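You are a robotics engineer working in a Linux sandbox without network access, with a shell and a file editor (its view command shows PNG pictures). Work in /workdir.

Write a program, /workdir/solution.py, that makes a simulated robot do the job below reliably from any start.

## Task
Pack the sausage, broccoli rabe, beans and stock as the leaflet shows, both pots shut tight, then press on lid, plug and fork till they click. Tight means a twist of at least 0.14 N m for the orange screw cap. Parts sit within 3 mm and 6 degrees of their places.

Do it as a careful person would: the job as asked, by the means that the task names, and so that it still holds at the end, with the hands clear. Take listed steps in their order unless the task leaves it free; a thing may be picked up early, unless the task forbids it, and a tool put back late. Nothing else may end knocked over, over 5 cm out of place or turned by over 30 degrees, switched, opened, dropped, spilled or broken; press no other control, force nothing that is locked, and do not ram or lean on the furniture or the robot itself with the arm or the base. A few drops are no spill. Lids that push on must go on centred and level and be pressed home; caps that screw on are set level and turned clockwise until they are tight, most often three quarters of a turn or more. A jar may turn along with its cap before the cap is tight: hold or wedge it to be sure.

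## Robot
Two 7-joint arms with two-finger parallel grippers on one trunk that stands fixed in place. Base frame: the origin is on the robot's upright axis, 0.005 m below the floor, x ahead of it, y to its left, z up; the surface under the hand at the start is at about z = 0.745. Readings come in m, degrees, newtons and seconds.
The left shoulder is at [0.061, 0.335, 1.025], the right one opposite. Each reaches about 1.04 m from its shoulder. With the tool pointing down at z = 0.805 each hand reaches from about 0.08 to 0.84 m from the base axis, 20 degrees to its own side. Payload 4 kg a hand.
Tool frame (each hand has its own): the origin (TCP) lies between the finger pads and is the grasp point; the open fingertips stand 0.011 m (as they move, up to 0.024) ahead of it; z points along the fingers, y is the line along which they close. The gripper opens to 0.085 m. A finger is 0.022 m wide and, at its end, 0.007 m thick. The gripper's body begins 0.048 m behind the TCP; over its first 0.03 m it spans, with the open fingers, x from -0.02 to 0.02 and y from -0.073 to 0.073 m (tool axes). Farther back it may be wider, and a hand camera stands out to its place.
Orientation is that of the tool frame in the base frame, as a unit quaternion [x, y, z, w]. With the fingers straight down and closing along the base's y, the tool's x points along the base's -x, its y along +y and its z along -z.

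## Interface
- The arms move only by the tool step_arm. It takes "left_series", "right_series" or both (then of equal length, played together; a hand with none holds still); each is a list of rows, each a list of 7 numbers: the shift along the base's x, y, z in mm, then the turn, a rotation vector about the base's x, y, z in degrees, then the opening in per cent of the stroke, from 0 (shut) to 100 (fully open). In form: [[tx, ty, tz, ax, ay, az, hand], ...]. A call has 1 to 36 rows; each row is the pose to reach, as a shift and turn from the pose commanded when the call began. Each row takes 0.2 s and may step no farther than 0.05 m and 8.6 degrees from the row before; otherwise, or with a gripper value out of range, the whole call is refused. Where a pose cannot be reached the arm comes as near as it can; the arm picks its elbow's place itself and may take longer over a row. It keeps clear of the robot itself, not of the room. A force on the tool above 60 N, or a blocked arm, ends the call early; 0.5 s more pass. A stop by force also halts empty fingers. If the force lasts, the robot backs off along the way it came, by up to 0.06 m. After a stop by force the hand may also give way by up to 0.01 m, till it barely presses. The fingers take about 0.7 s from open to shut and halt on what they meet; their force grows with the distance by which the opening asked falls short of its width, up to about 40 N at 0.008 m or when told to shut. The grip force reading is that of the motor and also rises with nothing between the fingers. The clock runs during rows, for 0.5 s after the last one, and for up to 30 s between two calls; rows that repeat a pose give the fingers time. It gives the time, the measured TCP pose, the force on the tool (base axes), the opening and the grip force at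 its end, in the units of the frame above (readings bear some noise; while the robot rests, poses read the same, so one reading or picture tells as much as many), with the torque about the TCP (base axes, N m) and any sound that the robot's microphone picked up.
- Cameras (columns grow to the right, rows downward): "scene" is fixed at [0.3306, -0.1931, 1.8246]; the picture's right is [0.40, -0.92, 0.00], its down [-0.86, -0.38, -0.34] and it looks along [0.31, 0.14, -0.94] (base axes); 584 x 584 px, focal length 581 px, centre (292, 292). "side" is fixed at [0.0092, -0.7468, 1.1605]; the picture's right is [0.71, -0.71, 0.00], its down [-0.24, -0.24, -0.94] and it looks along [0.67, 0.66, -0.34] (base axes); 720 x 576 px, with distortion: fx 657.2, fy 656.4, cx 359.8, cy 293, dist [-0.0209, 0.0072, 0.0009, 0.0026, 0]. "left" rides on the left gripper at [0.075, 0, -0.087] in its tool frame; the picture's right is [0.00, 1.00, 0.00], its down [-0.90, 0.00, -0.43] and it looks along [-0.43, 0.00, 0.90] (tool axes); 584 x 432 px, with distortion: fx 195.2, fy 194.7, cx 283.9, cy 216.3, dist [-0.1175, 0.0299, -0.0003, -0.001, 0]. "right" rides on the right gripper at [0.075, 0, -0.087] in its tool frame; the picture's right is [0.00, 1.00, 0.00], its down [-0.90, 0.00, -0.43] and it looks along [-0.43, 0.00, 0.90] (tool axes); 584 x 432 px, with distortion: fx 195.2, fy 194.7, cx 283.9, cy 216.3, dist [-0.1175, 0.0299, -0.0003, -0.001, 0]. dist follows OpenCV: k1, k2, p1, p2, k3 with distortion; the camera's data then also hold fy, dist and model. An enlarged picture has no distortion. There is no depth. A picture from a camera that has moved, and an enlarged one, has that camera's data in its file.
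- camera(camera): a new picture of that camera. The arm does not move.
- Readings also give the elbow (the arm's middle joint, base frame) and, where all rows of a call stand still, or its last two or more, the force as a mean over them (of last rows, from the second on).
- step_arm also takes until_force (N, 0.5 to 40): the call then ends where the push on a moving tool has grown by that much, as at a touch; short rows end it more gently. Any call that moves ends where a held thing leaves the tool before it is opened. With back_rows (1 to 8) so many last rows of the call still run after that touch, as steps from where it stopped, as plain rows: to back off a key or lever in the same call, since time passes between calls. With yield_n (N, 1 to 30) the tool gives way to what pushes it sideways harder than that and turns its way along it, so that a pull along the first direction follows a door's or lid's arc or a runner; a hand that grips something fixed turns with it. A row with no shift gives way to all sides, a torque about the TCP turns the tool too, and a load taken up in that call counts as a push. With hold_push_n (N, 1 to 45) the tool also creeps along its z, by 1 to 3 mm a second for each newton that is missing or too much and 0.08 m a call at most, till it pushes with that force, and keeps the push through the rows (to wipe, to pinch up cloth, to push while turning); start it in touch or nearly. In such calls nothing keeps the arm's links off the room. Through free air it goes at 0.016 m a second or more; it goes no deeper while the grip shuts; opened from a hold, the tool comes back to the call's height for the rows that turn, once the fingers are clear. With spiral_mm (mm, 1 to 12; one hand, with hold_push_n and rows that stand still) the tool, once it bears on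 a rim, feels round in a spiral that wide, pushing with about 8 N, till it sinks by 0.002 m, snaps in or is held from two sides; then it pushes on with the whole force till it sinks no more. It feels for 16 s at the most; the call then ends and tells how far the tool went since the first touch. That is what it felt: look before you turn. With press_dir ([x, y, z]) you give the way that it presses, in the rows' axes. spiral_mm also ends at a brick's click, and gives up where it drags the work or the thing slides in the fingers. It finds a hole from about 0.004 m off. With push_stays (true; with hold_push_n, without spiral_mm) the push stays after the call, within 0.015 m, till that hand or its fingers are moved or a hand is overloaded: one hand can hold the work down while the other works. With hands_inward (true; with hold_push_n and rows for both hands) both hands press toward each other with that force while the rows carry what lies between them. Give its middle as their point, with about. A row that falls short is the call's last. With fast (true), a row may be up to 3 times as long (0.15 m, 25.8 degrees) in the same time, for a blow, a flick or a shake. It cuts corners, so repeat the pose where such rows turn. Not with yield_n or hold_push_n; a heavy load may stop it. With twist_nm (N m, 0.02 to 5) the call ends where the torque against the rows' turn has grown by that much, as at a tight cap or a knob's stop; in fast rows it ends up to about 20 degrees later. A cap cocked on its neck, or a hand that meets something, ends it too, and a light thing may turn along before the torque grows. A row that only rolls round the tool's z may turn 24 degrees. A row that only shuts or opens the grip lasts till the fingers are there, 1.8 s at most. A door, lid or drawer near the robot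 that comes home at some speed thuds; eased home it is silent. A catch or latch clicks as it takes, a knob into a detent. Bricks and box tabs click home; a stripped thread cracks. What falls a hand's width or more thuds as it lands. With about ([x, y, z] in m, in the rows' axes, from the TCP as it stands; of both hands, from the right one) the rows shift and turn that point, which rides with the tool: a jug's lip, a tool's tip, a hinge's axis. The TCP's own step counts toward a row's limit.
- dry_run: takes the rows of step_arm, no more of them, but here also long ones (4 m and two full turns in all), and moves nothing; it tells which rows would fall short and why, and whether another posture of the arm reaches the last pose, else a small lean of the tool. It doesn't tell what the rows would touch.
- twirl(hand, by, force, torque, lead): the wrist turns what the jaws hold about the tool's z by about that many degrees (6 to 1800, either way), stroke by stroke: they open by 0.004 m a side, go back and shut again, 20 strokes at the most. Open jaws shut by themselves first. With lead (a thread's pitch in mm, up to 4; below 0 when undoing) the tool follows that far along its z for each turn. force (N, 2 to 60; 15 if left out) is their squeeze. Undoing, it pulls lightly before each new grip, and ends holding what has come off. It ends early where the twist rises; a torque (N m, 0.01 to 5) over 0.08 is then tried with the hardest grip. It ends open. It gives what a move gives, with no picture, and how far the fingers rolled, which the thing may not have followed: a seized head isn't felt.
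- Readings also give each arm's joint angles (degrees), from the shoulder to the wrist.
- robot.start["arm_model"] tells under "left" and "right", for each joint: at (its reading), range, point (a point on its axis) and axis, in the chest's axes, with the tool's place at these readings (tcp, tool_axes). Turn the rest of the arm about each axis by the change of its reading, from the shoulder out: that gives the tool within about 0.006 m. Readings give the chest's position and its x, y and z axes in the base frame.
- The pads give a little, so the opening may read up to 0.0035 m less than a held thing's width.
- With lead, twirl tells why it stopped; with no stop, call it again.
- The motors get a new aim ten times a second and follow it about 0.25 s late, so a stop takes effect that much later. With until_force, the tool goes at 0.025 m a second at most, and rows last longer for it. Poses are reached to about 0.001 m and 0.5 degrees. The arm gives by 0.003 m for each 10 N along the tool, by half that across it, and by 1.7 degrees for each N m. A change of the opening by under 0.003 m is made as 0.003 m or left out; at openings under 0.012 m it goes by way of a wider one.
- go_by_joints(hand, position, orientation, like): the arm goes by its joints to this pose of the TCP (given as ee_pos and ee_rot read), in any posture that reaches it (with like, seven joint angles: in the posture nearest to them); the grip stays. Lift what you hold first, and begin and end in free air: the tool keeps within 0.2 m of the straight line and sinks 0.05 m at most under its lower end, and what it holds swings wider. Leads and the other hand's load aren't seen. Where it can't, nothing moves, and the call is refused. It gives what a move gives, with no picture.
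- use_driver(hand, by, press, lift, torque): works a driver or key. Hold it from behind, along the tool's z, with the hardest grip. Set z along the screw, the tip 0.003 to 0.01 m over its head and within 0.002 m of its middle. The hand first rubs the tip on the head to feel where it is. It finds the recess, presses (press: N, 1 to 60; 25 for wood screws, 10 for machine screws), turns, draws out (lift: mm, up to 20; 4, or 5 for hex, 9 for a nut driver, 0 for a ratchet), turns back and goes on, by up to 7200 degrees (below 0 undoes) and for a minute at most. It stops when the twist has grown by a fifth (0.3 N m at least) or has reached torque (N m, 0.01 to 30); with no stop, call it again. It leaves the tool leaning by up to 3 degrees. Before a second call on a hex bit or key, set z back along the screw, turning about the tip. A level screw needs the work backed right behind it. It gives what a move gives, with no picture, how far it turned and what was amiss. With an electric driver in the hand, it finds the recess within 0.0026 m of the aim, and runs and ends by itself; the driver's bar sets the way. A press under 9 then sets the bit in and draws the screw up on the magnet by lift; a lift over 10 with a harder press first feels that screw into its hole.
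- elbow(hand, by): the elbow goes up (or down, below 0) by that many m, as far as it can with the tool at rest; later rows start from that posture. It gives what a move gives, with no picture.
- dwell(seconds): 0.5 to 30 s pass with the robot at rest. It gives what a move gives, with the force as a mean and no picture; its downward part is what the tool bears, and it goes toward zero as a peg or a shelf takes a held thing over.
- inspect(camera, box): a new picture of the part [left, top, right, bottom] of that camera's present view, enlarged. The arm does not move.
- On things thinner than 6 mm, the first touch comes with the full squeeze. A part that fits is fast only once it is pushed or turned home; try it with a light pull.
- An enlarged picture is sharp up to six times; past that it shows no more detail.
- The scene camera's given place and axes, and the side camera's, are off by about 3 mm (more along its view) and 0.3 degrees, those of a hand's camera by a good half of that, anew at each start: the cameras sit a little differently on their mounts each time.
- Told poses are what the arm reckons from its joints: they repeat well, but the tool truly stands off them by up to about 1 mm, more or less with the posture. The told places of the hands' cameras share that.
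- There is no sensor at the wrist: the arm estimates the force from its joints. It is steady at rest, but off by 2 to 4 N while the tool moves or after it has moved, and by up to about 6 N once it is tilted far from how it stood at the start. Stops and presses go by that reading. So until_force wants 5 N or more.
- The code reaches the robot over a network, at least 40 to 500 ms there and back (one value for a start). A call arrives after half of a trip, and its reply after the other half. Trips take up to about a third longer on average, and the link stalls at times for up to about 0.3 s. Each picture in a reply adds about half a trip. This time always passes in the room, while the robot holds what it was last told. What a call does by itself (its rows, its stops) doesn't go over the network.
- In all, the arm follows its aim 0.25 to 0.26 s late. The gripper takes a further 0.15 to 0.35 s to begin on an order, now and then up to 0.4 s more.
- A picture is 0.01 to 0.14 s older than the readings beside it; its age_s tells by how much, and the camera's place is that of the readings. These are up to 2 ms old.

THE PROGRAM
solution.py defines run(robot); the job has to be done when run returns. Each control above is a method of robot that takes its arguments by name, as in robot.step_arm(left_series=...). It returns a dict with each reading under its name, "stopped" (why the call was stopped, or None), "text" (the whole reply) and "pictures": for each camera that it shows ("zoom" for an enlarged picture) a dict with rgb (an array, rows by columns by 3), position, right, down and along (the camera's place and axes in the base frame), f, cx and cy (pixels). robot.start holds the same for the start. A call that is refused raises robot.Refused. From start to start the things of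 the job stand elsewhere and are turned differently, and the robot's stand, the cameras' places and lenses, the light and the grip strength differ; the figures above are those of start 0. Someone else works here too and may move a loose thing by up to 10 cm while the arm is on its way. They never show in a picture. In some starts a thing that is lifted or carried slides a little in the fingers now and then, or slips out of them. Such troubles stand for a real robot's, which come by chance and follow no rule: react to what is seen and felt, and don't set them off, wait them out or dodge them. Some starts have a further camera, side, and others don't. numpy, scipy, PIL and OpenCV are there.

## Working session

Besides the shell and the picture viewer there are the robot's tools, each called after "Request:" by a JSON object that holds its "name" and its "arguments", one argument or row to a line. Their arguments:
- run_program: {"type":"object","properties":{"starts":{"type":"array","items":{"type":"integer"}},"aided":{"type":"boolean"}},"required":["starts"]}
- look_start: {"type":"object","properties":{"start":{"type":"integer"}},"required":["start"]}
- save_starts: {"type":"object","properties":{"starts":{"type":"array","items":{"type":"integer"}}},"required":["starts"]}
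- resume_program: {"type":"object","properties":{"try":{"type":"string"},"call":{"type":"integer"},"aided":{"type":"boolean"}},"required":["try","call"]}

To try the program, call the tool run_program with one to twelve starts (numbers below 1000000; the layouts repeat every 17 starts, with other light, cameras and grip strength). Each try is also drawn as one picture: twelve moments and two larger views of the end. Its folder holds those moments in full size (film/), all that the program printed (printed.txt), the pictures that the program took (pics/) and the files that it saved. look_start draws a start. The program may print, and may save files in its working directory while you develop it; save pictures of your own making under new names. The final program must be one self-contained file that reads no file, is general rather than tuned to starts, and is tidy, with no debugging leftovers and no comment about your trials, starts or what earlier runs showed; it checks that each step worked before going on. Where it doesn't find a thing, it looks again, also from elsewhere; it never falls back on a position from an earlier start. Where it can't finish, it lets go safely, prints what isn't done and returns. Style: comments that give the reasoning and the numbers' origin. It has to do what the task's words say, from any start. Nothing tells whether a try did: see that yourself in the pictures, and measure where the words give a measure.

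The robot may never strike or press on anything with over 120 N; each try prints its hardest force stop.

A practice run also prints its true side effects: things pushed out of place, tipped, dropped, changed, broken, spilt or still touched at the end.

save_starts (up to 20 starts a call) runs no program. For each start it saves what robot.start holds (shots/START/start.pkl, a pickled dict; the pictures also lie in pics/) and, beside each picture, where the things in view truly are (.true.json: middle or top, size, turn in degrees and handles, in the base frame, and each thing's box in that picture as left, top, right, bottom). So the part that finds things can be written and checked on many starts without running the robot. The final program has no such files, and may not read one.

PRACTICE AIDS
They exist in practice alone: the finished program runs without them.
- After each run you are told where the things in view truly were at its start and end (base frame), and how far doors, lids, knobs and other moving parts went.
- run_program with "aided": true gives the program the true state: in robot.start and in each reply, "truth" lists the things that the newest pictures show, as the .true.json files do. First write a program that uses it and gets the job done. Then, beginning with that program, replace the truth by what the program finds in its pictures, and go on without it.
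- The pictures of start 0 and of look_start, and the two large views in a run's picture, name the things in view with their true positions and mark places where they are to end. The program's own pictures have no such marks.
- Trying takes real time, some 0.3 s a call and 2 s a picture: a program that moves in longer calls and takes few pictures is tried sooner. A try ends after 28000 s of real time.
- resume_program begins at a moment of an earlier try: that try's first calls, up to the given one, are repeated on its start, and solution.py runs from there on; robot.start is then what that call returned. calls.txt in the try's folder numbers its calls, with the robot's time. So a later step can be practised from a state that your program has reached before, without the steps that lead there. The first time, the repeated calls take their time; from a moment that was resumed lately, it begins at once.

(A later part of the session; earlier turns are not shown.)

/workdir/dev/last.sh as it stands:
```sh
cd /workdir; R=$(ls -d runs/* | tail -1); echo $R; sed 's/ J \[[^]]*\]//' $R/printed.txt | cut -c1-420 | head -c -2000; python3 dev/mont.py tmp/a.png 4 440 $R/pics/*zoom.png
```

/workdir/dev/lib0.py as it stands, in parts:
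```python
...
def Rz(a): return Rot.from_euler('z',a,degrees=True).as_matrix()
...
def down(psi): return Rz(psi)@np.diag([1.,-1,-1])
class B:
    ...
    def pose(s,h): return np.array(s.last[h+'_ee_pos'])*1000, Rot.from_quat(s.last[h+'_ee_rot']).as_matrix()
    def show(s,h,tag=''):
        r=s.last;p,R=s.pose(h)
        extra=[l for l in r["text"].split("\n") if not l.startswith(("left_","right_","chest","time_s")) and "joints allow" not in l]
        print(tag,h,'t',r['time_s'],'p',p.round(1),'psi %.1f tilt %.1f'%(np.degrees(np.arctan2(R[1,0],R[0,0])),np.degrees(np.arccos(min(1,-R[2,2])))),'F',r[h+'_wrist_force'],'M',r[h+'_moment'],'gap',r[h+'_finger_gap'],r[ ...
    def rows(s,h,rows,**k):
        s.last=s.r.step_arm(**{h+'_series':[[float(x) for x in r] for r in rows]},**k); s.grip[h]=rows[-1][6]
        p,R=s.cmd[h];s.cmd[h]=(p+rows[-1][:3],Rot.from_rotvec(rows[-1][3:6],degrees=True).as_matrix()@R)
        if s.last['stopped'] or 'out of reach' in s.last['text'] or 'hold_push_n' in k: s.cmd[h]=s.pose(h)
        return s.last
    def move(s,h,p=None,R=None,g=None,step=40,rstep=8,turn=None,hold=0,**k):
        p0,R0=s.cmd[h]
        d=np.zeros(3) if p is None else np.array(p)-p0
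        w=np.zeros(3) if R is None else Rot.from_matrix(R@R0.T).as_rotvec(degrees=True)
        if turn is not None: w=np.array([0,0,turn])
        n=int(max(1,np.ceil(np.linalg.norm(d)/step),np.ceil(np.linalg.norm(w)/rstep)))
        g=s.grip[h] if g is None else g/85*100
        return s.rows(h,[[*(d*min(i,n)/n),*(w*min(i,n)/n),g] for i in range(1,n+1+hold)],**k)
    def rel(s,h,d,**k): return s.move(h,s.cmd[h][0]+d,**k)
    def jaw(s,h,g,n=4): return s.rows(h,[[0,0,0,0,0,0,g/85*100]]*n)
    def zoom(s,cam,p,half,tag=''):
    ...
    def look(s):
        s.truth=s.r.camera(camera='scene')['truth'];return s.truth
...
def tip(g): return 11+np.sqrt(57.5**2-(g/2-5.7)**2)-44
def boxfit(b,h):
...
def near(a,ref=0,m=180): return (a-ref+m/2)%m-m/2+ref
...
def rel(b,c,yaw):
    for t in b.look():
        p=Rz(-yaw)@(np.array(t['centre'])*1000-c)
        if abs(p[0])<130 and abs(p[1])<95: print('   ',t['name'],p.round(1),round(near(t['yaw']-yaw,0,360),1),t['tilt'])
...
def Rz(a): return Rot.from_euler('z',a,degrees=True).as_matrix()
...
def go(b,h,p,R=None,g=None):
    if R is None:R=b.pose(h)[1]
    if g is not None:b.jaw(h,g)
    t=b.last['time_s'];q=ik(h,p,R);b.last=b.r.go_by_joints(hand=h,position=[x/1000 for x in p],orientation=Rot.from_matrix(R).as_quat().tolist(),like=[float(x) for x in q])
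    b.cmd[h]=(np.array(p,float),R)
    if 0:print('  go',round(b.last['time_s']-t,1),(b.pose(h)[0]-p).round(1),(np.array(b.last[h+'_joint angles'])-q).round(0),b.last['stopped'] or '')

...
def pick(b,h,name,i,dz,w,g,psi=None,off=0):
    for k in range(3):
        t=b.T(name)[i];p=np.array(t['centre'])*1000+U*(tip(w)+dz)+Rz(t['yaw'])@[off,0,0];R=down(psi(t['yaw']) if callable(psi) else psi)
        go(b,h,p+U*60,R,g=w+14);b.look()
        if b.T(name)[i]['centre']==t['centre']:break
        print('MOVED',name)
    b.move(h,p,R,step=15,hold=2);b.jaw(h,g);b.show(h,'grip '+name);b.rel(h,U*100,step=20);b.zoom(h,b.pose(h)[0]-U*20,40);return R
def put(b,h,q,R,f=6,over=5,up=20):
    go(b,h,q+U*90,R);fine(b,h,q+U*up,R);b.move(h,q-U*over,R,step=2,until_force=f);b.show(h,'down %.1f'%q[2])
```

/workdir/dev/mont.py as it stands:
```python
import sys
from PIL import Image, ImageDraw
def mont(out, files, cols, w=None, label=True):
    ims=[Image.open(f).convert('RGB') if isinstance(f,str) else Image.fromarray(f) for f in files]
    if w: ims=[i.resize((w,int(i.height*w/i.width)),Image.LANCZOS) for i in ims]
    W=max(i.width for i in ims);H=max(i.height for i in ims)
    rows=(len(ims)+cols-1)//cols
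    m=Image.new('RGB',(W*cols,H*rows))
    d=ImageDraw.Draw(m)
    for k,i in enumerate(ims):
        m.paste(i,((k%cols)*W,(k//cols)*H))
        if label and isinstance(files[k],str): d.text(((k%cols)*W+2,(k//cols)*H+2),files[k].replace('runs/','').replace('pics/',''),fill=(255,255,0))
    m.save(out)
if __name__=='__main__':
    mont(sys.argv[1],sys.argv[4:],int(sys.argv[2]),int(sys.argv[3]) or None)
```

View /workdir/tmp/a.png

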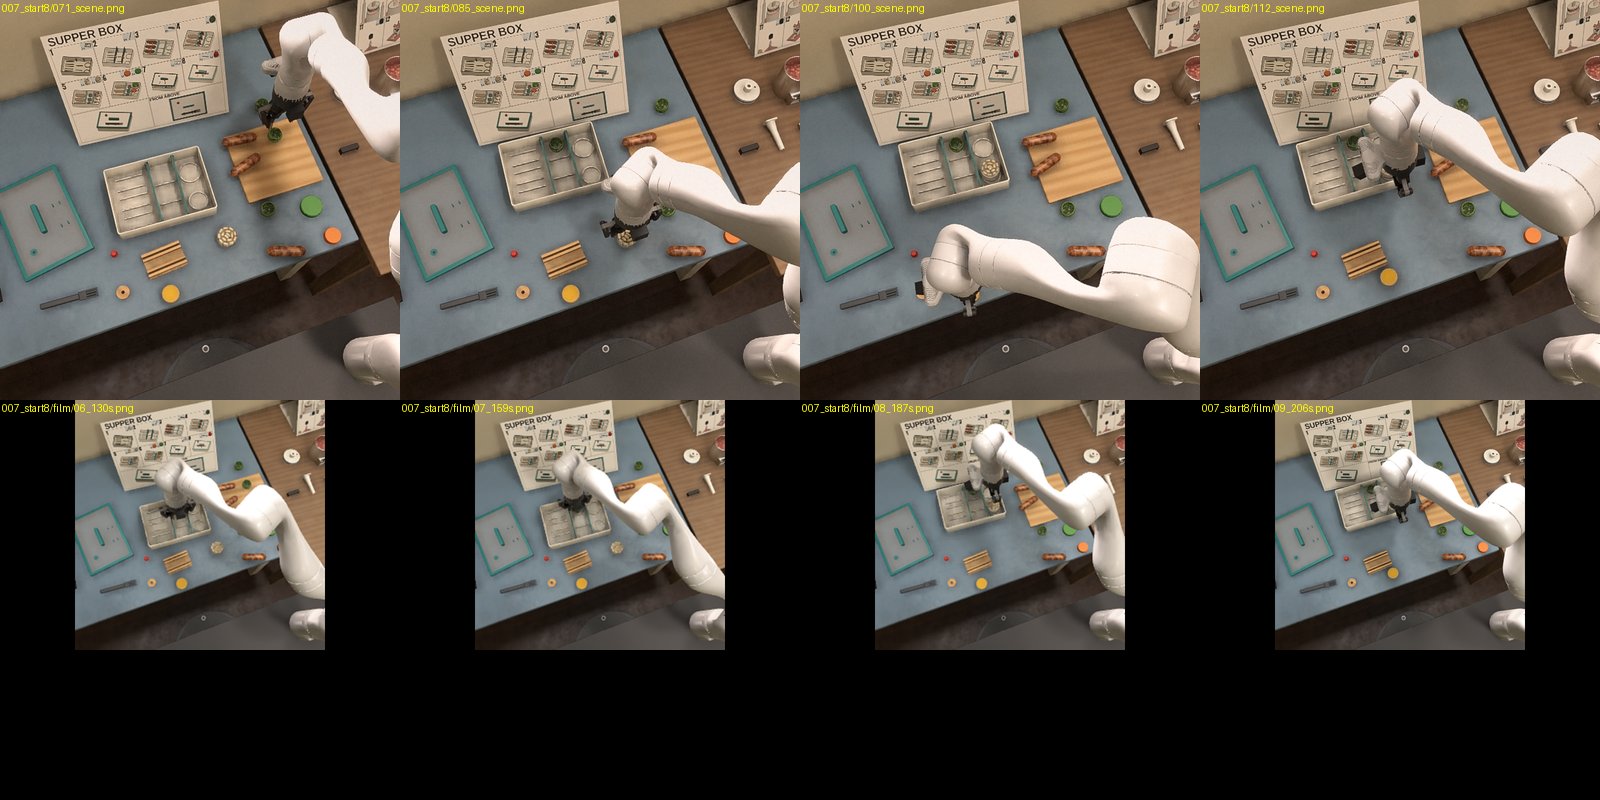

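```bash
cd /workdir
python3 - <<'E'
l=open('/workdir/dev/lib0.py').read()
l=l.replace("go(b,h,p+U*60,R,g=w+14);b.look()","go(b,h,p+U*60,R,g=w+14);b.move(h,p,R,step=15,hold=2);b.truth=[x for x in b.truth if name not in x['name']]+sorted([x for x in b.r.camera(camera=h)['truth'] if name in x['name']],key=lambda x:np.linalg.norm(np.subtract(x['centre'],t['centre'])));i=0")
l=l.replace("print('MOVED',name)\n    b.move(h,p,R,step=15,hold=2);","print('MOVED',name);b.rel(h,U*70)\n    ")
open('/workdir/dev/lib0.py','w').write(l)
E
cat dev/lib0.py - > solution.py <<'E'
def run(robot):
    b=B(robot)
    go(b,'right',[250,-650,1000],down(0));b.look()
    h='right';c,yaw=boxfit(b,h);Rb=Rz(yaw);print(c,yaw)
    pick(b,h,'broc',2,3,38,35,0);put(b,h,c+Rb@[18.7,54,18+3+tip(38)],down(near(yaw+45)),up=35);b.jaw(h,41);b.show(h);b.rel(h,U*100)
    pick(b,h,'bean',0,6,50,46,0);put(b,h,c+Rb@[89,40,22+6+tip(50)],down(near(yaw)),up=30);b.zoom(h,b.pose(h)[0]-U*20,50);b.jaw(h,55);b.show(h);b.rel(h,U*100)
    pick(b,h,'stock',0,11,35,29,80);put(b,h,c+Rb@[89,-42,26+11+tip(35)],down(near(yaw)),up=30);b.zoom(h,b.pose(h)[0]-U*20,50);b.jaw(h,45);b.rel(h,U*100)
    pick(b,h,'green',0,-2,57,53,0);put(b,h,c+Rb@[89,40,4+36+2-9.5+tip(57)],down(near(yaw+15)),up=25);b.zoom(h,b.pose(h)[0]-U*20,50)
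    for k in range(6): b.rel(h,-U*2.5,step=1,hold=2);b.show(h,'press')
    b.move(h,b.pose(h)[0]);b.jaw(h,61);b.show(h);b.rel(h,U*100)
    pick(b,h,'orange',0,-3,42,35,0);put(b,h,c+Rb@[89,-42,4+44+2-10.5+tip(42)],down(near(yaw)),up=25);b.zoom(h,b.pose(h)[0]-U*20,50)
    b.rel(h,U*0)
E
```

```text
(no output)
```

Request:
{"name": "resume_program", "arguments": {
  "try": "007_start8",
  "call": 50,
  "aided": true
}}

```text
start 8: the program ran to its end; ended at 288 s after 81 calls; force stops 0; side effects: sb stock cap is still touched; picture: runs/008_start8/film.png
truly, at the start (base frame, m): supper box middle [0.6, -0.017, 0.768], turned -94.0 degrees; divider middle [0.416, 0.028, 0.768], turned 3.0 degrees; divider middle [0.456, 0.03, 0.768], turned 3.0 degrees; browned sausage middle [0.672, -0.262, 0.765], turned -96.0 degrees; broccoli rabe bundle middle [0.468, -0.26, 0.754], turned -99.0 degrees; browned sausage middle [0.598, -0.25, 0.765], turned -73.0 degrees; broccoli rabe bundle middle [0.753, -0.361, 0.754], turned -121.0 degrees; browned sausage middle [0.352, -0.261, 0.753], turned 70.0 degrees; broccoli rabe bundle middle [0.652, -0.356, 0.766], turned 22.0 degrees; white bean pot middle [0.434, -0.135, 0.758], turned -34.0 degrees; chicken stock pot middle [0.349, 0.041, 0.762], turned 7.0 degrees; green pot lid middle [0.439, -0.37, 0.748], turned -132.0 degrees; orange screw cap middle [0.349, -0.387, 0.748], turned 47.0 degrees; box lid middle [0.638, 0.294, 0.757], turned 8.0 degrees; vent plug middle [0.492, 0.142, 0.75], turned 5.0 degrees; travel fork middle [0.422, 0.275, 0.747], turned -94.0 degrees
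truly, at the end (base frame, m): supper box middle [0.6, -0.016, 0.768], turned -94.0 degrees; divider middle [0.601, -0.001, 0.767], turned 86.0 degrees; divider middle [0.597, -0.069, 0.767], turned 86.0 degrees; browned sausage middle [0.672, -0.262, 0.765], turned -96.0 degrees; broccoli rabe bundle middle [0.468, -0.26, 0.754], turned -99.0 degrees; browned sausage middle [0.598, -0.25, 0.765], turned -73.0 degrees; broccoli rabe bundle middle [0.753, -0.361, 0.754], turned -121.0 degrees; browned sausage middle [0.352, -0.261, 0.753], turned 70.0 degrees; broccoli rabe bundle middle [0.653, -0.039, 0.758], turned -27.0 degrees; white bean pot middle [0.635, -0.108, 0.762], turned 53.0 degrees; chicken stock pot middle [0.553, -0.102, 0.766], turned 9.0 degrees; green pot lid middle [0.634, -0.108, 0.779], turned 150.0 degrees; orange screw cap middle [0.553, -0.102, 0.789], turned 132.0 degrees; box lid middle [0.638, 0.294, 0.757], turned 8.0 degrees; vent plug middle [0.492, 0.142, 0.75], turned 5.0 degrees; travel fork middle [0.422, 0.275, 0.747], turned -94.0 degrees
tilt 0.1 F [-0.3, 0.4, 0.9] M [-0.05, -0.17, 0.17] gap 0.0557 0.1 J [21, 56, -1, 66, 1, 59, 65] 
MOVED stock
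grip stock right t 217.6 p [370.7 -13.4 796.2] psi 79.9 tilt 0.1 F [0.4, -0.5, -0.2] M [0.04, -0.12, 0.13] gap 0.0344 23.6 J [44, 38, -2, 106, 2, 36, 33] 
  fine [ 0.4  0.1 -0.1] [ 0.08  0.08 -0.16]
down 800.3 right t 227.4 p [ 551.9 -102.7  800.1] psi 86.1 tilt 0.1 F [0.6, 1.5, 0.5] M [-0.31, 0.17, 0.21] gap 0.0344 23.1 J [24, 46, -1, 84, 1, 49, 61] ['stopped in row 18 (right hand): the force on the tool changed by as much as was asked']
grip green right t 239.3 p [ 438.8 -369.8  765.7] psi 0.2 tilt 0.1 F [0.6, 0.6, 0.9] M [-0.08, 0.02, 0.24] gap 0.0568 18.5 J [-6, 37, 0, 119, 0, 24, 7] 
  fine [-0.3  0.4 -0.3] [0.   0.   0.08]
down 792.3 right t 251.6 p [ 634.1 -107.5  804.7] psi -78.6 tilt 0.0 F [0.3, 0.5, 0.7] M [-0.04, -0.03, 0.11] gap 0.0568 19.0 J [21, 54, 0, 65, 0, 60, -100] ['stopped in row 10 (right hand): the force on the tool changed by as much as was asked']
press right t 253.2 p [ 634.  -107.6  803.3] psi -78.6 tilt 0.0 F [0.0, 0.4, 1.9] M [-0.1, 0.06, 0.26] gap 0.0568 18.7 J [21, 55, 0, 65, 0, 60, -100] 
press right t 254.8 p [ 633.7 -107.9  801. ] psi -78.6 tilt 0.2 F [0.5, 0.4, 2.6] M [-0.16, -0.02, 0.2] gap 0.0568 18.9 J [21, 55, 0, 65, 0, 60, -100] 
press right t 256.3 p [ 633.5 -107.7  799.1] psi -78.6 tilt 0.1 F [0.5, 1.5, 3.1] M [-0.11, -0.16, 0.16] gap 0.0568 19.2 J [21, 55, 0, 66, 0, 60, -99] 
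press right t 257.9 p [ 634.2 -108.6  796.9] psi -78.7 tilt 0.1 F [-0.1, 0.0, 4.7] M [-0.12, -0.06, 0.23] gap 0.0568 18.5 J [21, 55, 0, 66, 0, 59, -99] 
press right t 259.4 p [ 634.1 -108.3  796. ] psi -78.6 tilt 0.3 F [0.2, 0.4, 6.6] M [-0.03, -0.05, 0.25] gap 0.0568 17.6 J [21, 55, 0, 66, 0, 59, -99] 
press right t 261.0 p [ 634.4 -108.2  795.8] psi -78.7 tilt 0.3 F [-1.2, -0.5, 11.0] M [-0.06, -0.01, 0.25] gap 0.0568 18.4 J [21, 55, 0, 66, 0, 59, -99] 
 right t 263.5 p [ 634.  -109.   796.1] psi -78.6 tilt 0.0 F [0.3, 1.3, 0.2] M [-0.2, -0.04, 0.12] gap 0.0611 0.1 J [21, 55, 0, 66, 0, 59, -99] 
grip orange right t 276.9 p [ 348.4 -387.   767.6] psi 0.2 tilt 0.3 F [0.5, -0.1, 1.5] M [-0.14, 0.06, 0.13] gap 0.0416 23.5 J [-12, 32, -1, 135, 2, 13, 9] 
  fine [-0.   0.  -0.1] [ 0.24 -0.09 -0.25]
down 801.9 right t 286.7 p [ 552.  -102.6  808.6] psi 86.0 tilt 0.3 F [-0.5, 0.0, 1.2] M [-0.06, -0.18, 0.23] gap 0.0416 23.8 J [24, 46, -2, 84, 2, 50, 60] ['stopped in row 12 (right hand): the force on the tool changed by as much as was asked']
```

```bash
sh /workdir/dev/last.sh | sed 's/ M \[[^]]*\]//'; cd /workdir; tail -3 $(ls -d runs/* | tail -1)/calls.txt
```

```text
runs/008_start8
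med res 0.07937456705127645 253 pose [599.6  -16.54 733.46 -93.73] cor [ 0.34  0.39  0.18  0.09 -0.08 -0.03]
{}
[ 0.   -0.   -0.11 -0.    0.    0.11]
[599.59666918 -16.54026873 740.        ] -93.72510539682584
grip broc right t 161.2 p [ 651.7 -356.5  792.1] psi 0.0 tilt 0.1 F [-1.3, 0.8, 0.4] gap 0.0365 3.4 
  fine [-0.2  0.4  0.1] [-0.05 -0.1   0.06]
down 783.9 right t 174.1 p [652.7 -38.8 783.7] psi -48.7 tilt 0.1 F [0.1, 0.2, 1.5] gap 0.0365 3.8 ['stopped in row 20 (right hand): the force on the tool changed by as much as was asked']
 right t 175.8 p [652.7 -38.8 783.7] psi -48.7 tilt 0.1 F [0.3, 0.2, 1.0] gap 0.0408 0.0 
grip bean right t 186.4 p [ 434.2 -135.   785.4] psi -0.2 tilt 0.2 F [0.0, -0.4, 0.3] gap 0.0509 19.2 
  fine [-0.1 -0.1 -0.3] [-0.08  0.08 -0.09]
down 789.2 right t 199.7 p [ 634.1 -108.   789.2] psi 86.2 tilt 0.1 F [-0.2, 0.4, 1.3] gap 0.0509 19.3 ['stopped in row 18 (right hand): the force on the tool changed by as much as was asked']
 right t 201.5 p [ 634.1 -108.   789.2] psi 86.2 tilt 0.1 F [-0.3, 0.4, 0.9] gap 0.0557 0.1 
MOVED sto129 286.7 s step_arm
130 286.8 s inspect
131 287.6 s step_arm
```

```bash
cd /workdir; cat dev/lib0.py - > solution.py <<'E'
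def run(robot):
    b=B(robot);h='right';b.grip[h]=35/.85
    def tr():
        T=robot.inspect(camera=h,box=[224,200,344,290])['truth'];print('    ',[(t['name'][:6],t['centre'],t['yaw'],t['tilt']) for t in T if 'stock' in t['name'] or 'orange' in t['name']])
    tr()
    def turn(a,**k):
        n=int(np.ceil(abs(a)/8));b.rows(h,[[0,0,0,0,0,a*i/n,b.grip[h]] for i in range(1,n+1)]+[[0,0,0,0,0,a,b.grip[h]]]*2,**k)
    b.rows(h,[[0,0,0,0,0,0,b.grip[h]]]*4,hold_push_n=6);b.show(h,'push');tr()
    turn(-45,hold_push_n=6,twist_nm=.25);b.show(h,'turn');tr()
    for k in range(7):
        b.jaw(h,46);b.show(h,'open') if k==0 else 0;turn(90);b.jaw(h,33)
        turn(-90,hold_push_n=6 if k<5 else 20,twist_nm=.25);b.show(h,'turn');tr()
        if b.last['stopped']:break
    b.jaw(h,46);b.rel(h,U*100);tr()
    p=np.array([634,-108,787+24.5]);go(b,h,p+U*50,down(0),g=0);b.move(h,p+U*5);b.move(h,p-U*5,step=1,until_force=6);b.show(h,'touch')
    for k in range(6): b.rel(h,-U*3,step=1,hold=2);b.show(h,'press')
    b.rel(h,U*100)
E
sed -i 's/ | head -c -2000//' dev/last.sh; cat >> dev/lib0.py <<'E'
import atexit
atexit.register(lambda:print('\n'*2100))
E
```

```text
(no output)
```

Request:
{"name": "resume_program", "arguments": {
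  "try": "008_start8",
  "call": 131,
  "aided": true
}}

```text
start 8: the program ran to its end; ended at 368 s after 44 calls; force stops 0; side effects: none; picture: runs/009_start8/film.png
truly, at the start (base frame, m): supper box middle [0.6, -0.017, 0.768], turned -94.0 degrees; divider middle [0.416, 0.028, 0.768], turned 3.0 degrees; divider middle [0.456, 0.03, 0.768], turned 3.0 degrees; browned sausage middle [0.672, -0.262, 0.765], turned -96.0 degrees; broccoli rabe bundle middle [0.468, -0.26, 0.754], turned -99.0 degrees; browned sausage middle [0.598, -0.25, 0.765], turned -73.0 degrees; broccoli rabe bundle middle [0.753, -0.361, 0.754], turned -121.0 degrees; browned sausage middle [0.352, -0.261, 0.753], turned 70.0 degrees; broccoli rabe bundle middle [0.652, -0.356, 0.766], turned 22.0 degrees; white bean pot middle [0.434, -0.135, 0.758], turned -34.0 degrees; chicken stock pot middle [0.349, 0.041, 0.762], turned 7.0 degrees; green pot lid middle [0.439, -0.37, 0.748], turned -132.0 degrees; orange screw cap middle [0.349, -0.387, 0.748], turned 47.0 degrees; box lid middle [0.638, 0.294, 0.757], turned 8.0 degrees; vent plug middle [0.492, 0.142, 0.75], turned 5.0 degrees; travel fork middle [0.422, 0.275, 0.747], turned -94.0 degrees
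truly, at the end (base frame, m): supper box middle [0.576, -0.017, 0.768], turned -76.0 degrees; divider middle [0.574, -0.002, 0.767], turned 104.0 degrees; divider middle [0.588, -0.068, 0.767], turned 104.0 degrees; browned sausage middle [0.672, -0.262, 0.765], turned -97.0 degrees; broccoli rabe bundle middle [0.468, -0.26, 0.754], turned -99.0 degrees; browned sausage middle [0.598, -0.25, 0.765], turned -73.0 degrees; broccoli rabe bundle middle [0.753, -0.361, 0.754], turned -121.0 degrees; browned sausage middle [0.352, -0.261, 0.753], turned 70.0 degrees; broccoli rabe bundle middle [0.645, -0.356, 0.766], turned -38.0 degrees; white bean pot middle [0.455, -0.078, 0.758], turned -82.0 degrees; chicken stock pot middle [0.328, 0.033, 0.762], turned -2.0 degrees; green pot lid middle [0.632, -0.1, 0.759], turned 164.0 degrees; orange screw cap middle [0.556, -0.113, 0.752], turned -110.0 degrees; box lid middle [0.638, 0.294, 0.757], turned 8.0 degrees; vent plug middle [0.492, 0.142, 0.75], turned 5.0 degrees; travel fork middle [0.422, 0.275, 0.747], turned -94.0 degrees
1] M [-0.02, 0.11, 0.2] gap 0.0464 0.0 J [30, 48, 9, 86, -10, 47, 24] 
turn right t 299.5 p [ 553.4 -102.8  776.9] psi 41.0 tilt 0.2 F [1.0, -0.6, 5.1] M [-0.1, -0.01, 0.05] gap 0.0419 37.7 J [30, 48, 8, 86, -9, 46, 23] 
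     [('chicke', [0.349, 0.041, 0.762], 7.0, 0), ('orange', [0.553, -0.103, 0.755], -3.0, 10)]
turn right t 310.7 p [ 552.7 -102.1  773.5] psi 41.2 tilt 0.3 F [0.6, 0.5, 5.2] M [-0.08, -0.09, 0.1] gap 0.0424 33.6 J [28, 49, 6, 86, -6, 46, 21] 
     [('chicke', [0.349, 0.041, 0.762], 7.0, 0), ('orange', [0.55, -0.104, 0.752], -83.0, 0)]
turn right t 322.8 p [ 552.8 -103.7  775.7] psi 41.9 tilt 0.1 F [0.4, 0.4, 5.9] M [-0.42, -0.17, 0.23] gap 0.0392 22.6 J [27, 48, 4, 85, -4, 46, 20] 
     [('chicke', [0.328, 0.033, 0.762], -2.0, 0), ('orange', [0.54, -0.115, 0.752], -122.0, 0)]
turn right t 334.2 p [ 552.5 -101.6  774.2] psi 41.5 tilt 0.1 F [0.4, -0.5, 5.8] M [0.03, 0.0, 0.03] gap 0.0416 38.7 J [26, 49, 2, 85, -2, 46, 19] 
     [('chicke', [0.328, 0.033, 0.762], -2.0, 0), ('orange', [0.551, -0.103, 0.752], -153.0, 0)]
turn right t 342.7 p [ 552.5 -103.6  776.4] psi 121.2 tilt 0.5 F [0.0, 0.8, 0.9] M [-0.11, 0.01, 0.03] gap 0.0416 38.6 J [13, 51, -20, 84, 20, 49, 82] ['stopped in row 3 (right hand): the torque grew by the amount asked']
     [('chicke', [0.328, 0.033, 0.762], -2.0, 0), ('orange', [0.558, -0.113, 0.753], -113.0, 3)]
     [('chicke', [0.328, 0.033, 0.762], -2.0, 0), ('orange', [0.556, -0.113, 0.752], -110.0, 0)]
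touch right t 357.2 p [ 634.  -108.1  807.2] psi 0.0 tilt 0.0 F [0.3, 0.6, 0.0] M [-0.25, -0.08, 0.23] gap 0.0 33.0 J [21, 54, 1, 65, -1, 61, -21] 
press right t 358.8 p [ 634.  -108.1  803.5] psi 0.0 tilt 0.0 F [0.3, 1.0, 1.3] M [-0.18, -0.12, 0.37] gap 0.0 31.8 J [21, 54, 1, 65, -1, 60, -21] 
press right t 360.3 p [ 634.1 -108.2  801. ] psi 0.0 tilt 0.0 F [0.8, 1.1, 1.5] M [-0.27, 0.01, 0.22] gap 0.0 32.3 J [21, 55, 1, 65, -1, 60, -21] 
press right t 361.9 p [ 634.3 -108.1  797.7] psi 0.0 tilt 0.0 F [0.8, 1.6, 0.7] M [-0.2, 0.12, 0.27] gap 0.0 32.5 J [21, 55, 1, 66, -1, 60, -21] 
press right t 363.5 p [ 634.1 -108.   794.8] psi 0.0 tilt 0.0 F [0.3, 1.1, 0.9] M [-0.17, 0.07, 0.23] gap 0.0 32.0 J [21, 55, 1, 66, -1, 59, -21] 
press right t 365.0 p [ 634.4 -108.1  791.3] psi 0.0 tilt 0.0 F [-0.4, 0.2, 2.3] M [-0.11, -0.05, 0.19] gap 0.0 31.9 J [21, 55, 1, 66, -1, 59, -21] 
press right t 366.6 p [ 634.2 -108.1  789.3] psi 0.0 tilt 0.0 F [-0.5, -1.7, 4.3] M [0.12, -0.04, 0.19] gap 0.0 29.7 J [21, 56, 1, 66, -1, 59, -21]
```

```bash
sh /workdir/dev/last.sh | head -c -1700
```

```text
runs/009_start8
     [('chicke', [0.349, 0.041, 0.762], 7.0, 0), ('orange', [0.552, -0.103, 0.777], 133.0, 0)]
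push right t 285.1 p [ 552.1 -102.5  791.9] psi 86.1 tilt 0.1 F [-0.6, -0.3, 1.1] M [0.0, -0.17, 0.24] gap 0.0416 23.3 
     [('chicke', [0.349, 0.041, 0.762], 7.0, 0), ('orange', [0.553, -0.102, 0.772], 133.0, 0)]
turn right t 287.4 p [ 551.8 -102.9  778.7] psi 41.5 tilt 0.2 F [0.5, -0.1, 1.0] M [0.0, 0.11, 0.21] gap 0.0416 22.9 
     [('chicke', [0.349, 0.041, 0.762], 7.0, 0), ('orange', [0.552, -0.103, 0.759], 88.0, 0)]
open right t 289.1 p [ 551.8 -102.9  778.9] psi 41.5 tilt 0.2 F [0.6, 0.0, 1.1] M [-0.02, 0.11, 0.2] gap 0.0464 0.0 
turn right t 299.5 p [ 553.4 -102.8  776.9] psi 41.0 tilt 0.2 F [1.0, -0.6, 5.1] M [-0.1, -0.01, 0.05] gap 0.0419 37.7 
     [('chicke', [0.349, 0.041, 0.762], 7.0, 0), ('orange', [0.553, -0.103, 0.755], -3.0, 10)]
turn right t 310.7 p [ 552.7 -102.1  773.5] psi 41.2 tilt 0.3 F [0.6, 0.5, 5.2] M [-0.08, -0.09, 0.1] gap 0.0424 33.6 
     [('chicke', [0.349, 0
```

View /workdir/runs/009_start8/film.png

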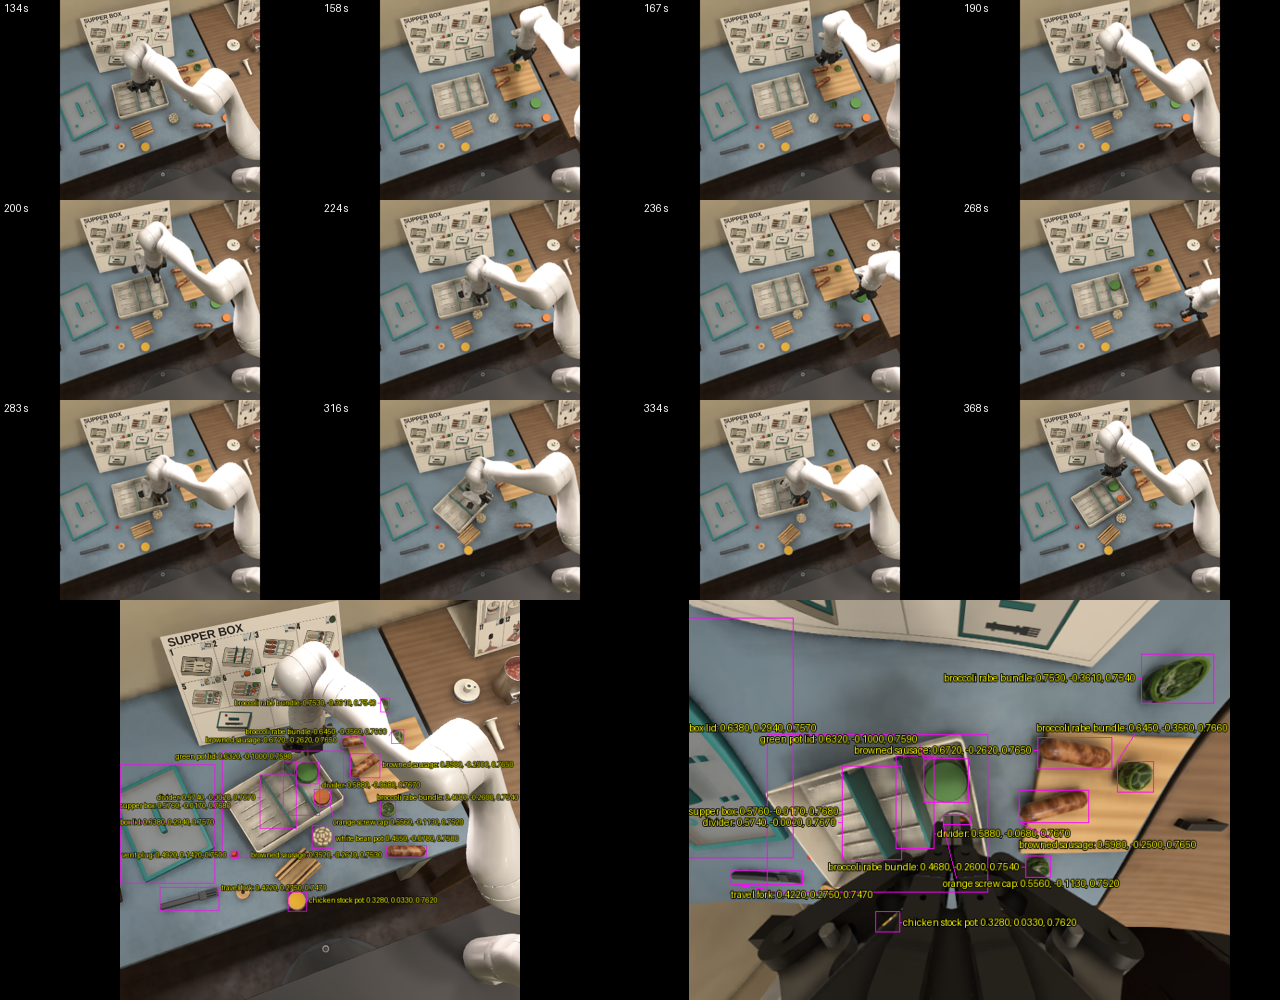

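```bash
cd /workdir; paste runs/008_start8/calls.txt runs/009_start8/calls.txt | sed -n '48,132p' | awk '{printf "%s:%s %s/%s; ",$1,substr($4,1,2),$2,$6}'
```

```text
48:st 132.9/132.9; 49:st 133.9/133.9; 50:st 134.9/134.9; 51:go 140.2/140.2; 52:ca 140.3/140.3; 53:go 147.8/147.8; 54:in 147.9/147.9; 55:go 153.2/153.2; 56:in 153.2/153.2; 57:st 155.4/155.4; 58:go 157.6/157.6; 59:st 159.3/159.3; 60:ca 159.4/159.4; 61:st 161.2/161.2; 62:st 162.8/162.8; 63:in 162.8/162.8; 64:go 167.5/164.9; 65:st 169.2/166.7; 66:st 174.1/171.5; 67:st 175.8/173.2; 68:st 177.0/174.4; 69:st 178.7/176.1; 70:go 182.3/178.9; 71:st 184.0/180.7; 72:ca 184.1/180.8; 73:st 186.4/182.6; 74:st 188.1/184.1; 75:in 188.1/184.2; 76:go 193.6/189.6; 77:st 195.3/191.4; 78:st 199.7/195.5; 79:in 199.7/195.6; 80:st 201.5/197.4; 81:st 203.4/198.5; 82:st 205.9/200.3; 83:go 208.6/202.9; 84:st 210.3/204.7; 85:ca 210.4/204.7; 86:st 211.5/205.7; 87:st 212.9/207.1; 88:go 214.0/208.2; 89:st 215.7/209.9; 90:ca 215.8/210.0; 91:st 217.6/212.0; 92:st 219.2/213.5; 93:in 219.2/213.6; 94:go 221.3/215.7; 95:st 223.1/217.5; 96:st 227.4/221.7; 97:in 227.5/221.7; 98:st 229.1/223.7; 99:st 230.3/225.0; 100:st 232.2/226.8; 101:go 235.7/230.3; 102:st 237.5/232.0; 103:ca 237.5/232.1; 104:st 239.3/233.9; 105:st 240.9/235.4; 106:in 240.9/235.5; 107:go 247.1/241.6; 108:st 249.0/243.6; 109:st 251.6/247.1; 110:in 251.6/247.2; 111:st 253.2/248.8; 112:st 254.8/250.3; 113:st 256.3/251.9; 114:st 257.9/253.5; 115:st 259.4/255.0; 116:st 261.0/256.6; 117:st 261.8/257.3; 118:st 263.5/258.9; 119:st 264.7/260.1; 120:st 266.4/261.8; 121:go 272.8/268.2; 122:st 274.5/269.9; 123:ca 274.6/270.0; 124:st 276.9/272.3; 125:st 278.4/274.0; 126:in 278.5/274.0; 127:go 281.8/277.3; 128:st 283.7/279.3; 129:st 286.7/282.8; 130:in 286.8/282.9; 131:st 287.6/283.7; 132:in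 283.7/; 
```

```bash
cd /workdir; sed -i '/atexit/d' dev/lib0.py; cat dev/lib0.py - > solution.py <<'E'
def run(robot):
  try: run2(robot)
  finally: print('\n'*2100)
def run2(robot):
    b=B(robot);k0=b.T('supper')[0]['yaw']
    b.move('left',[300,600,1000]);go(b,'right',[250,-650,1000],down(0));b.look()
    h='right';c,yaw=boxfit(b,h);Rb=Rz(yaw)
    pick(b,h,'stock',0,11,35,29,80);put(b,h,c+Rb@[89,-42,26+11+tip(35)],down(near(yaw,50)),up=30);b.jaw(h,45);b.rel(h,U*100)
    pick(b,h,'orange',0,-3,42,35,0);put(b,h,c+Rb@[89,-42,4+44+2-10.5+tip(42)],down(near(yaw,50)),up=25)
    def tr():
        T=robot.inspect(camera=h,box=[224,200,344,290])['truth'];print('    ',[(t['name'][:6],round(t['centre'][2]*1000-c[2]),t['yaw'],t['tilt']) for t in T if 'stock' in t['name'] or 'orange' in t['name']])
    def turn(a,**k):
        n=int(np.ceil(abs(a)/8));b.rows(h,[[0,0,0,0,0,a*i/n,b.grip[h]] for i in range(1,n+1)]+[[0,0,0,0,0,a,b.grip[h]]]*2,**k)
    b.rows(h,[[0,0,0,0,0,0,b.grip[h]]]*4,hold_push_n=6);b.show(h,'push');tr()
    turn(-45,hold_push_n=6,twist_nm=.25);b.show(h,'turn');tr()
    for k in range(7):
        b.jaw(h,46);b.show(h,'open') if k==0 else 0;turn(90);b.jaw(h,33)
        turn(-90,hold_push_n=6 if k<5 else 20,twist_nm=.25);b.show(h,'turn');tr()
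    b.jaw(h,46);b.rel(h,U*100);tr()
    pick(b,h,'bean',0,6,50,46,0);put(b,h,c+Rb@[89,40,22+6+tip(50)],down(near(yaw,50)),up=30);b.jaw(h,55);b.rel(h,U*100)
    pick(b,h,'green',0,-2,57,53,0);put(b,h,c+Rb@[89,40,4+36+2-9.5+tip(57)],down(near(yaw,50)),up=25,f=12);b.jaw(h,61);b.rel(h,U*100)
    p=c+Rb@[89,40,47+24.5];go(b,h,p+U*50,g=0);b.move(h,p+U*10);b.move(h,p-U*8,step=1,until_force=6);b.show(h,'touch %.1f'%p[2])
    for k in range(6): b.rel(h,-U*3,step=1,hold=2);b.show(h,'press')
    b.rel(h,U*100);go(b,'right',[250,-650,1000],down(0));rel(b,c,yaw)
    h='left';go(b,'left',[350,450,1000],down(0))
    pick(b,h,'box lid',0,-1,14,0,near);put(b,h,c+Rb@[0,0,47+16+tip(14)],down(yaw if near(b.T('box lid')[0]['yaw'])==b.T('box lid')[0]['yaw'] else yaw+180),up=20,f=8)
    for k in range(8): b.rel(h,-U*3,step=1,hold=2);b.show(h,'press')
    b.move(h,b.pose(h)[0]);b.jaw(h,30);b.rel(h,U*100)
    pick(b,h,'plug',0,0,14,8,0);put(b,h,c+Rb@[-70,45,59.5+6.5+tip(14)],down(0),up=15)
    for k in range(5): b.rel(h,-U*3,step=1,hold=2);b.show(h,'press')
    b.move(h,b.pose(h)[0]);b.jaw(h,30);b.rel(h,U*100)
    pick(b,h,'fork',0,-3,14,0,lambda a:a,off=-10);put(b,h,c+Rb@[-10,-52,59.5+3.5+tip(14)],down(yaw),up=15)
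    for k in range(6): b.rel(h,-U*3,step=1,hold=2);b.show(h,'press')
    b.move(h,b.pose(h)[0]);b.jaw(h,30);b.rel(h,U*100);b.zoom(h,c+U*60,120)
    go(b,'left',[250,650,1000],down(0));rel(b,c,yaw)
    robot.inspect(camera='scene',box=[220,105,320,205])
E
```

```text
(no output)
```

Request:
{"name": "run_program", "arguments": {
  "starts": [8],
  "aided": true
}}

```text
start 8: the program crashed; ended at 336 s after 168 calls; force stops 1, the hardest at 60 N; side effects: none; picture: runs/010_start8/film.png
truly, at the start (base frame, m): supper box middle [0.6, -0.017, 0.768], turned -94.0 degrees; divider middle [0.416, 0.028, 0.768], turned 3.0 degrees; divider middle [0.456, 0.03, 0.768], turned 3.0 degrees; browned sausage middle [0.672, -0.262, 0.765], turned -96.0 degrees; broccoli rabe bundle middle [0.468, -0.26, 0.754], turned -99.0 degrees; browned sausage middle [0.598, -0.25, 0.765], turned -73.0 degrees; broccoli rabe bundle middle [0.753, -0.361, 0.754], turned -121.0 degrees; browned sausage middle [0.352, -0.261, 0.753], turned 70.0 degrees; broccoli rabe bundle middle [0.652, -0.356, 0.766], turned 22.0 degrees; white bean pot middle [0.434, -0.135, 0.758], turned -34.0 degrees; chicken stock pot middle [0.349, 0.041, 0.762], turned 7.0 degrees; green pot lid middle [0.439, -0.37, 0.748], turned -132.0 degrees; orange screw cap middle [0.349, -0.387, 0.748], turned 47.0 degrees; box lid middle [0.638, 0.294, 0.757], turned 8.0 degrees; vent plug middle [0.492, 0.142, 0.75], turned 5.0 degrees; travel fork middle [0.422, 0.275, 0.747], turned -94.0 degrees
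truly, at the end (base frame, m): supper box middle [0.606, -0.016, 0.768], turned -92.0 degrees; divider middle [0.416, 0.028, 0.768], turned 3.0 degrees; divider middle [0.456, 0.03, 0.768], turned 3.0 degrees; browned sausage middle [0.672, -0.262, 0.765], turned -96.0 degrees; broccoli rabe bundle middle [0.468, -0.26, 0.754], turned -99.0 degrees; browned sausage middle [0.598, -0.25, 0.765], turned -73.0 degrees; broccoli rabe bundle middle [0.753, -0.361, 0.754], turned -121.0 degrees; browned sausage middle [0.352, -0.261, 0.753], turned 70.0 degrees; broccoli rabe bundle middle [0.652, -0.356, 0.766], turned 22.0 degrees; white bean pot middle [0.643, -0.106, 0.762], turned 60.0 degrees; chicken stock pot middle [0.562, -0.103, 0.766], turned 89.0 degrees; green pot lid middle [0.594, -0.108, 0.773], turned -93.0 degrees; orange screw cap middle [0.562, -0.103, 0.786], turned -78.0 degrees; box lid middle [0.597, -0.015, 0.81], turned -92.0 degrees; vent plug middle [0.643, 0.054, 0.814], turned 16.0 degrees; travel fork middle [0.452, 0.249, 0.747], turned -94.0 degrees






















































































































































































































































































































































































































































































































































































































































































































































































































































































































































































































































































































































































































































































































































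





































































































































































































































































































Traceback (most recent call last):
  File "solution.py", line 130, in run
    try: run2(robot)
         ~~~~^^^^^^^
  File "solution.py", line 162, in run2
    b.move(h,b.pose(h)[0]);b.jaw(h,30);b.rel(h,U*100);b.zoom(h,c+U*60,120)
                                                      ~~~~~~^^^^^^^^^^^^^^
  File "solution.py", line 37, in zoom
    r=s.r.inspect(camera=cam,box=[int(max(0,u-hw)),int(max(0,v-hh)),int(min(W,u+hw)),int(min(H,v+hh))])
Refused: -1853 is not a number from 0 to 584
```

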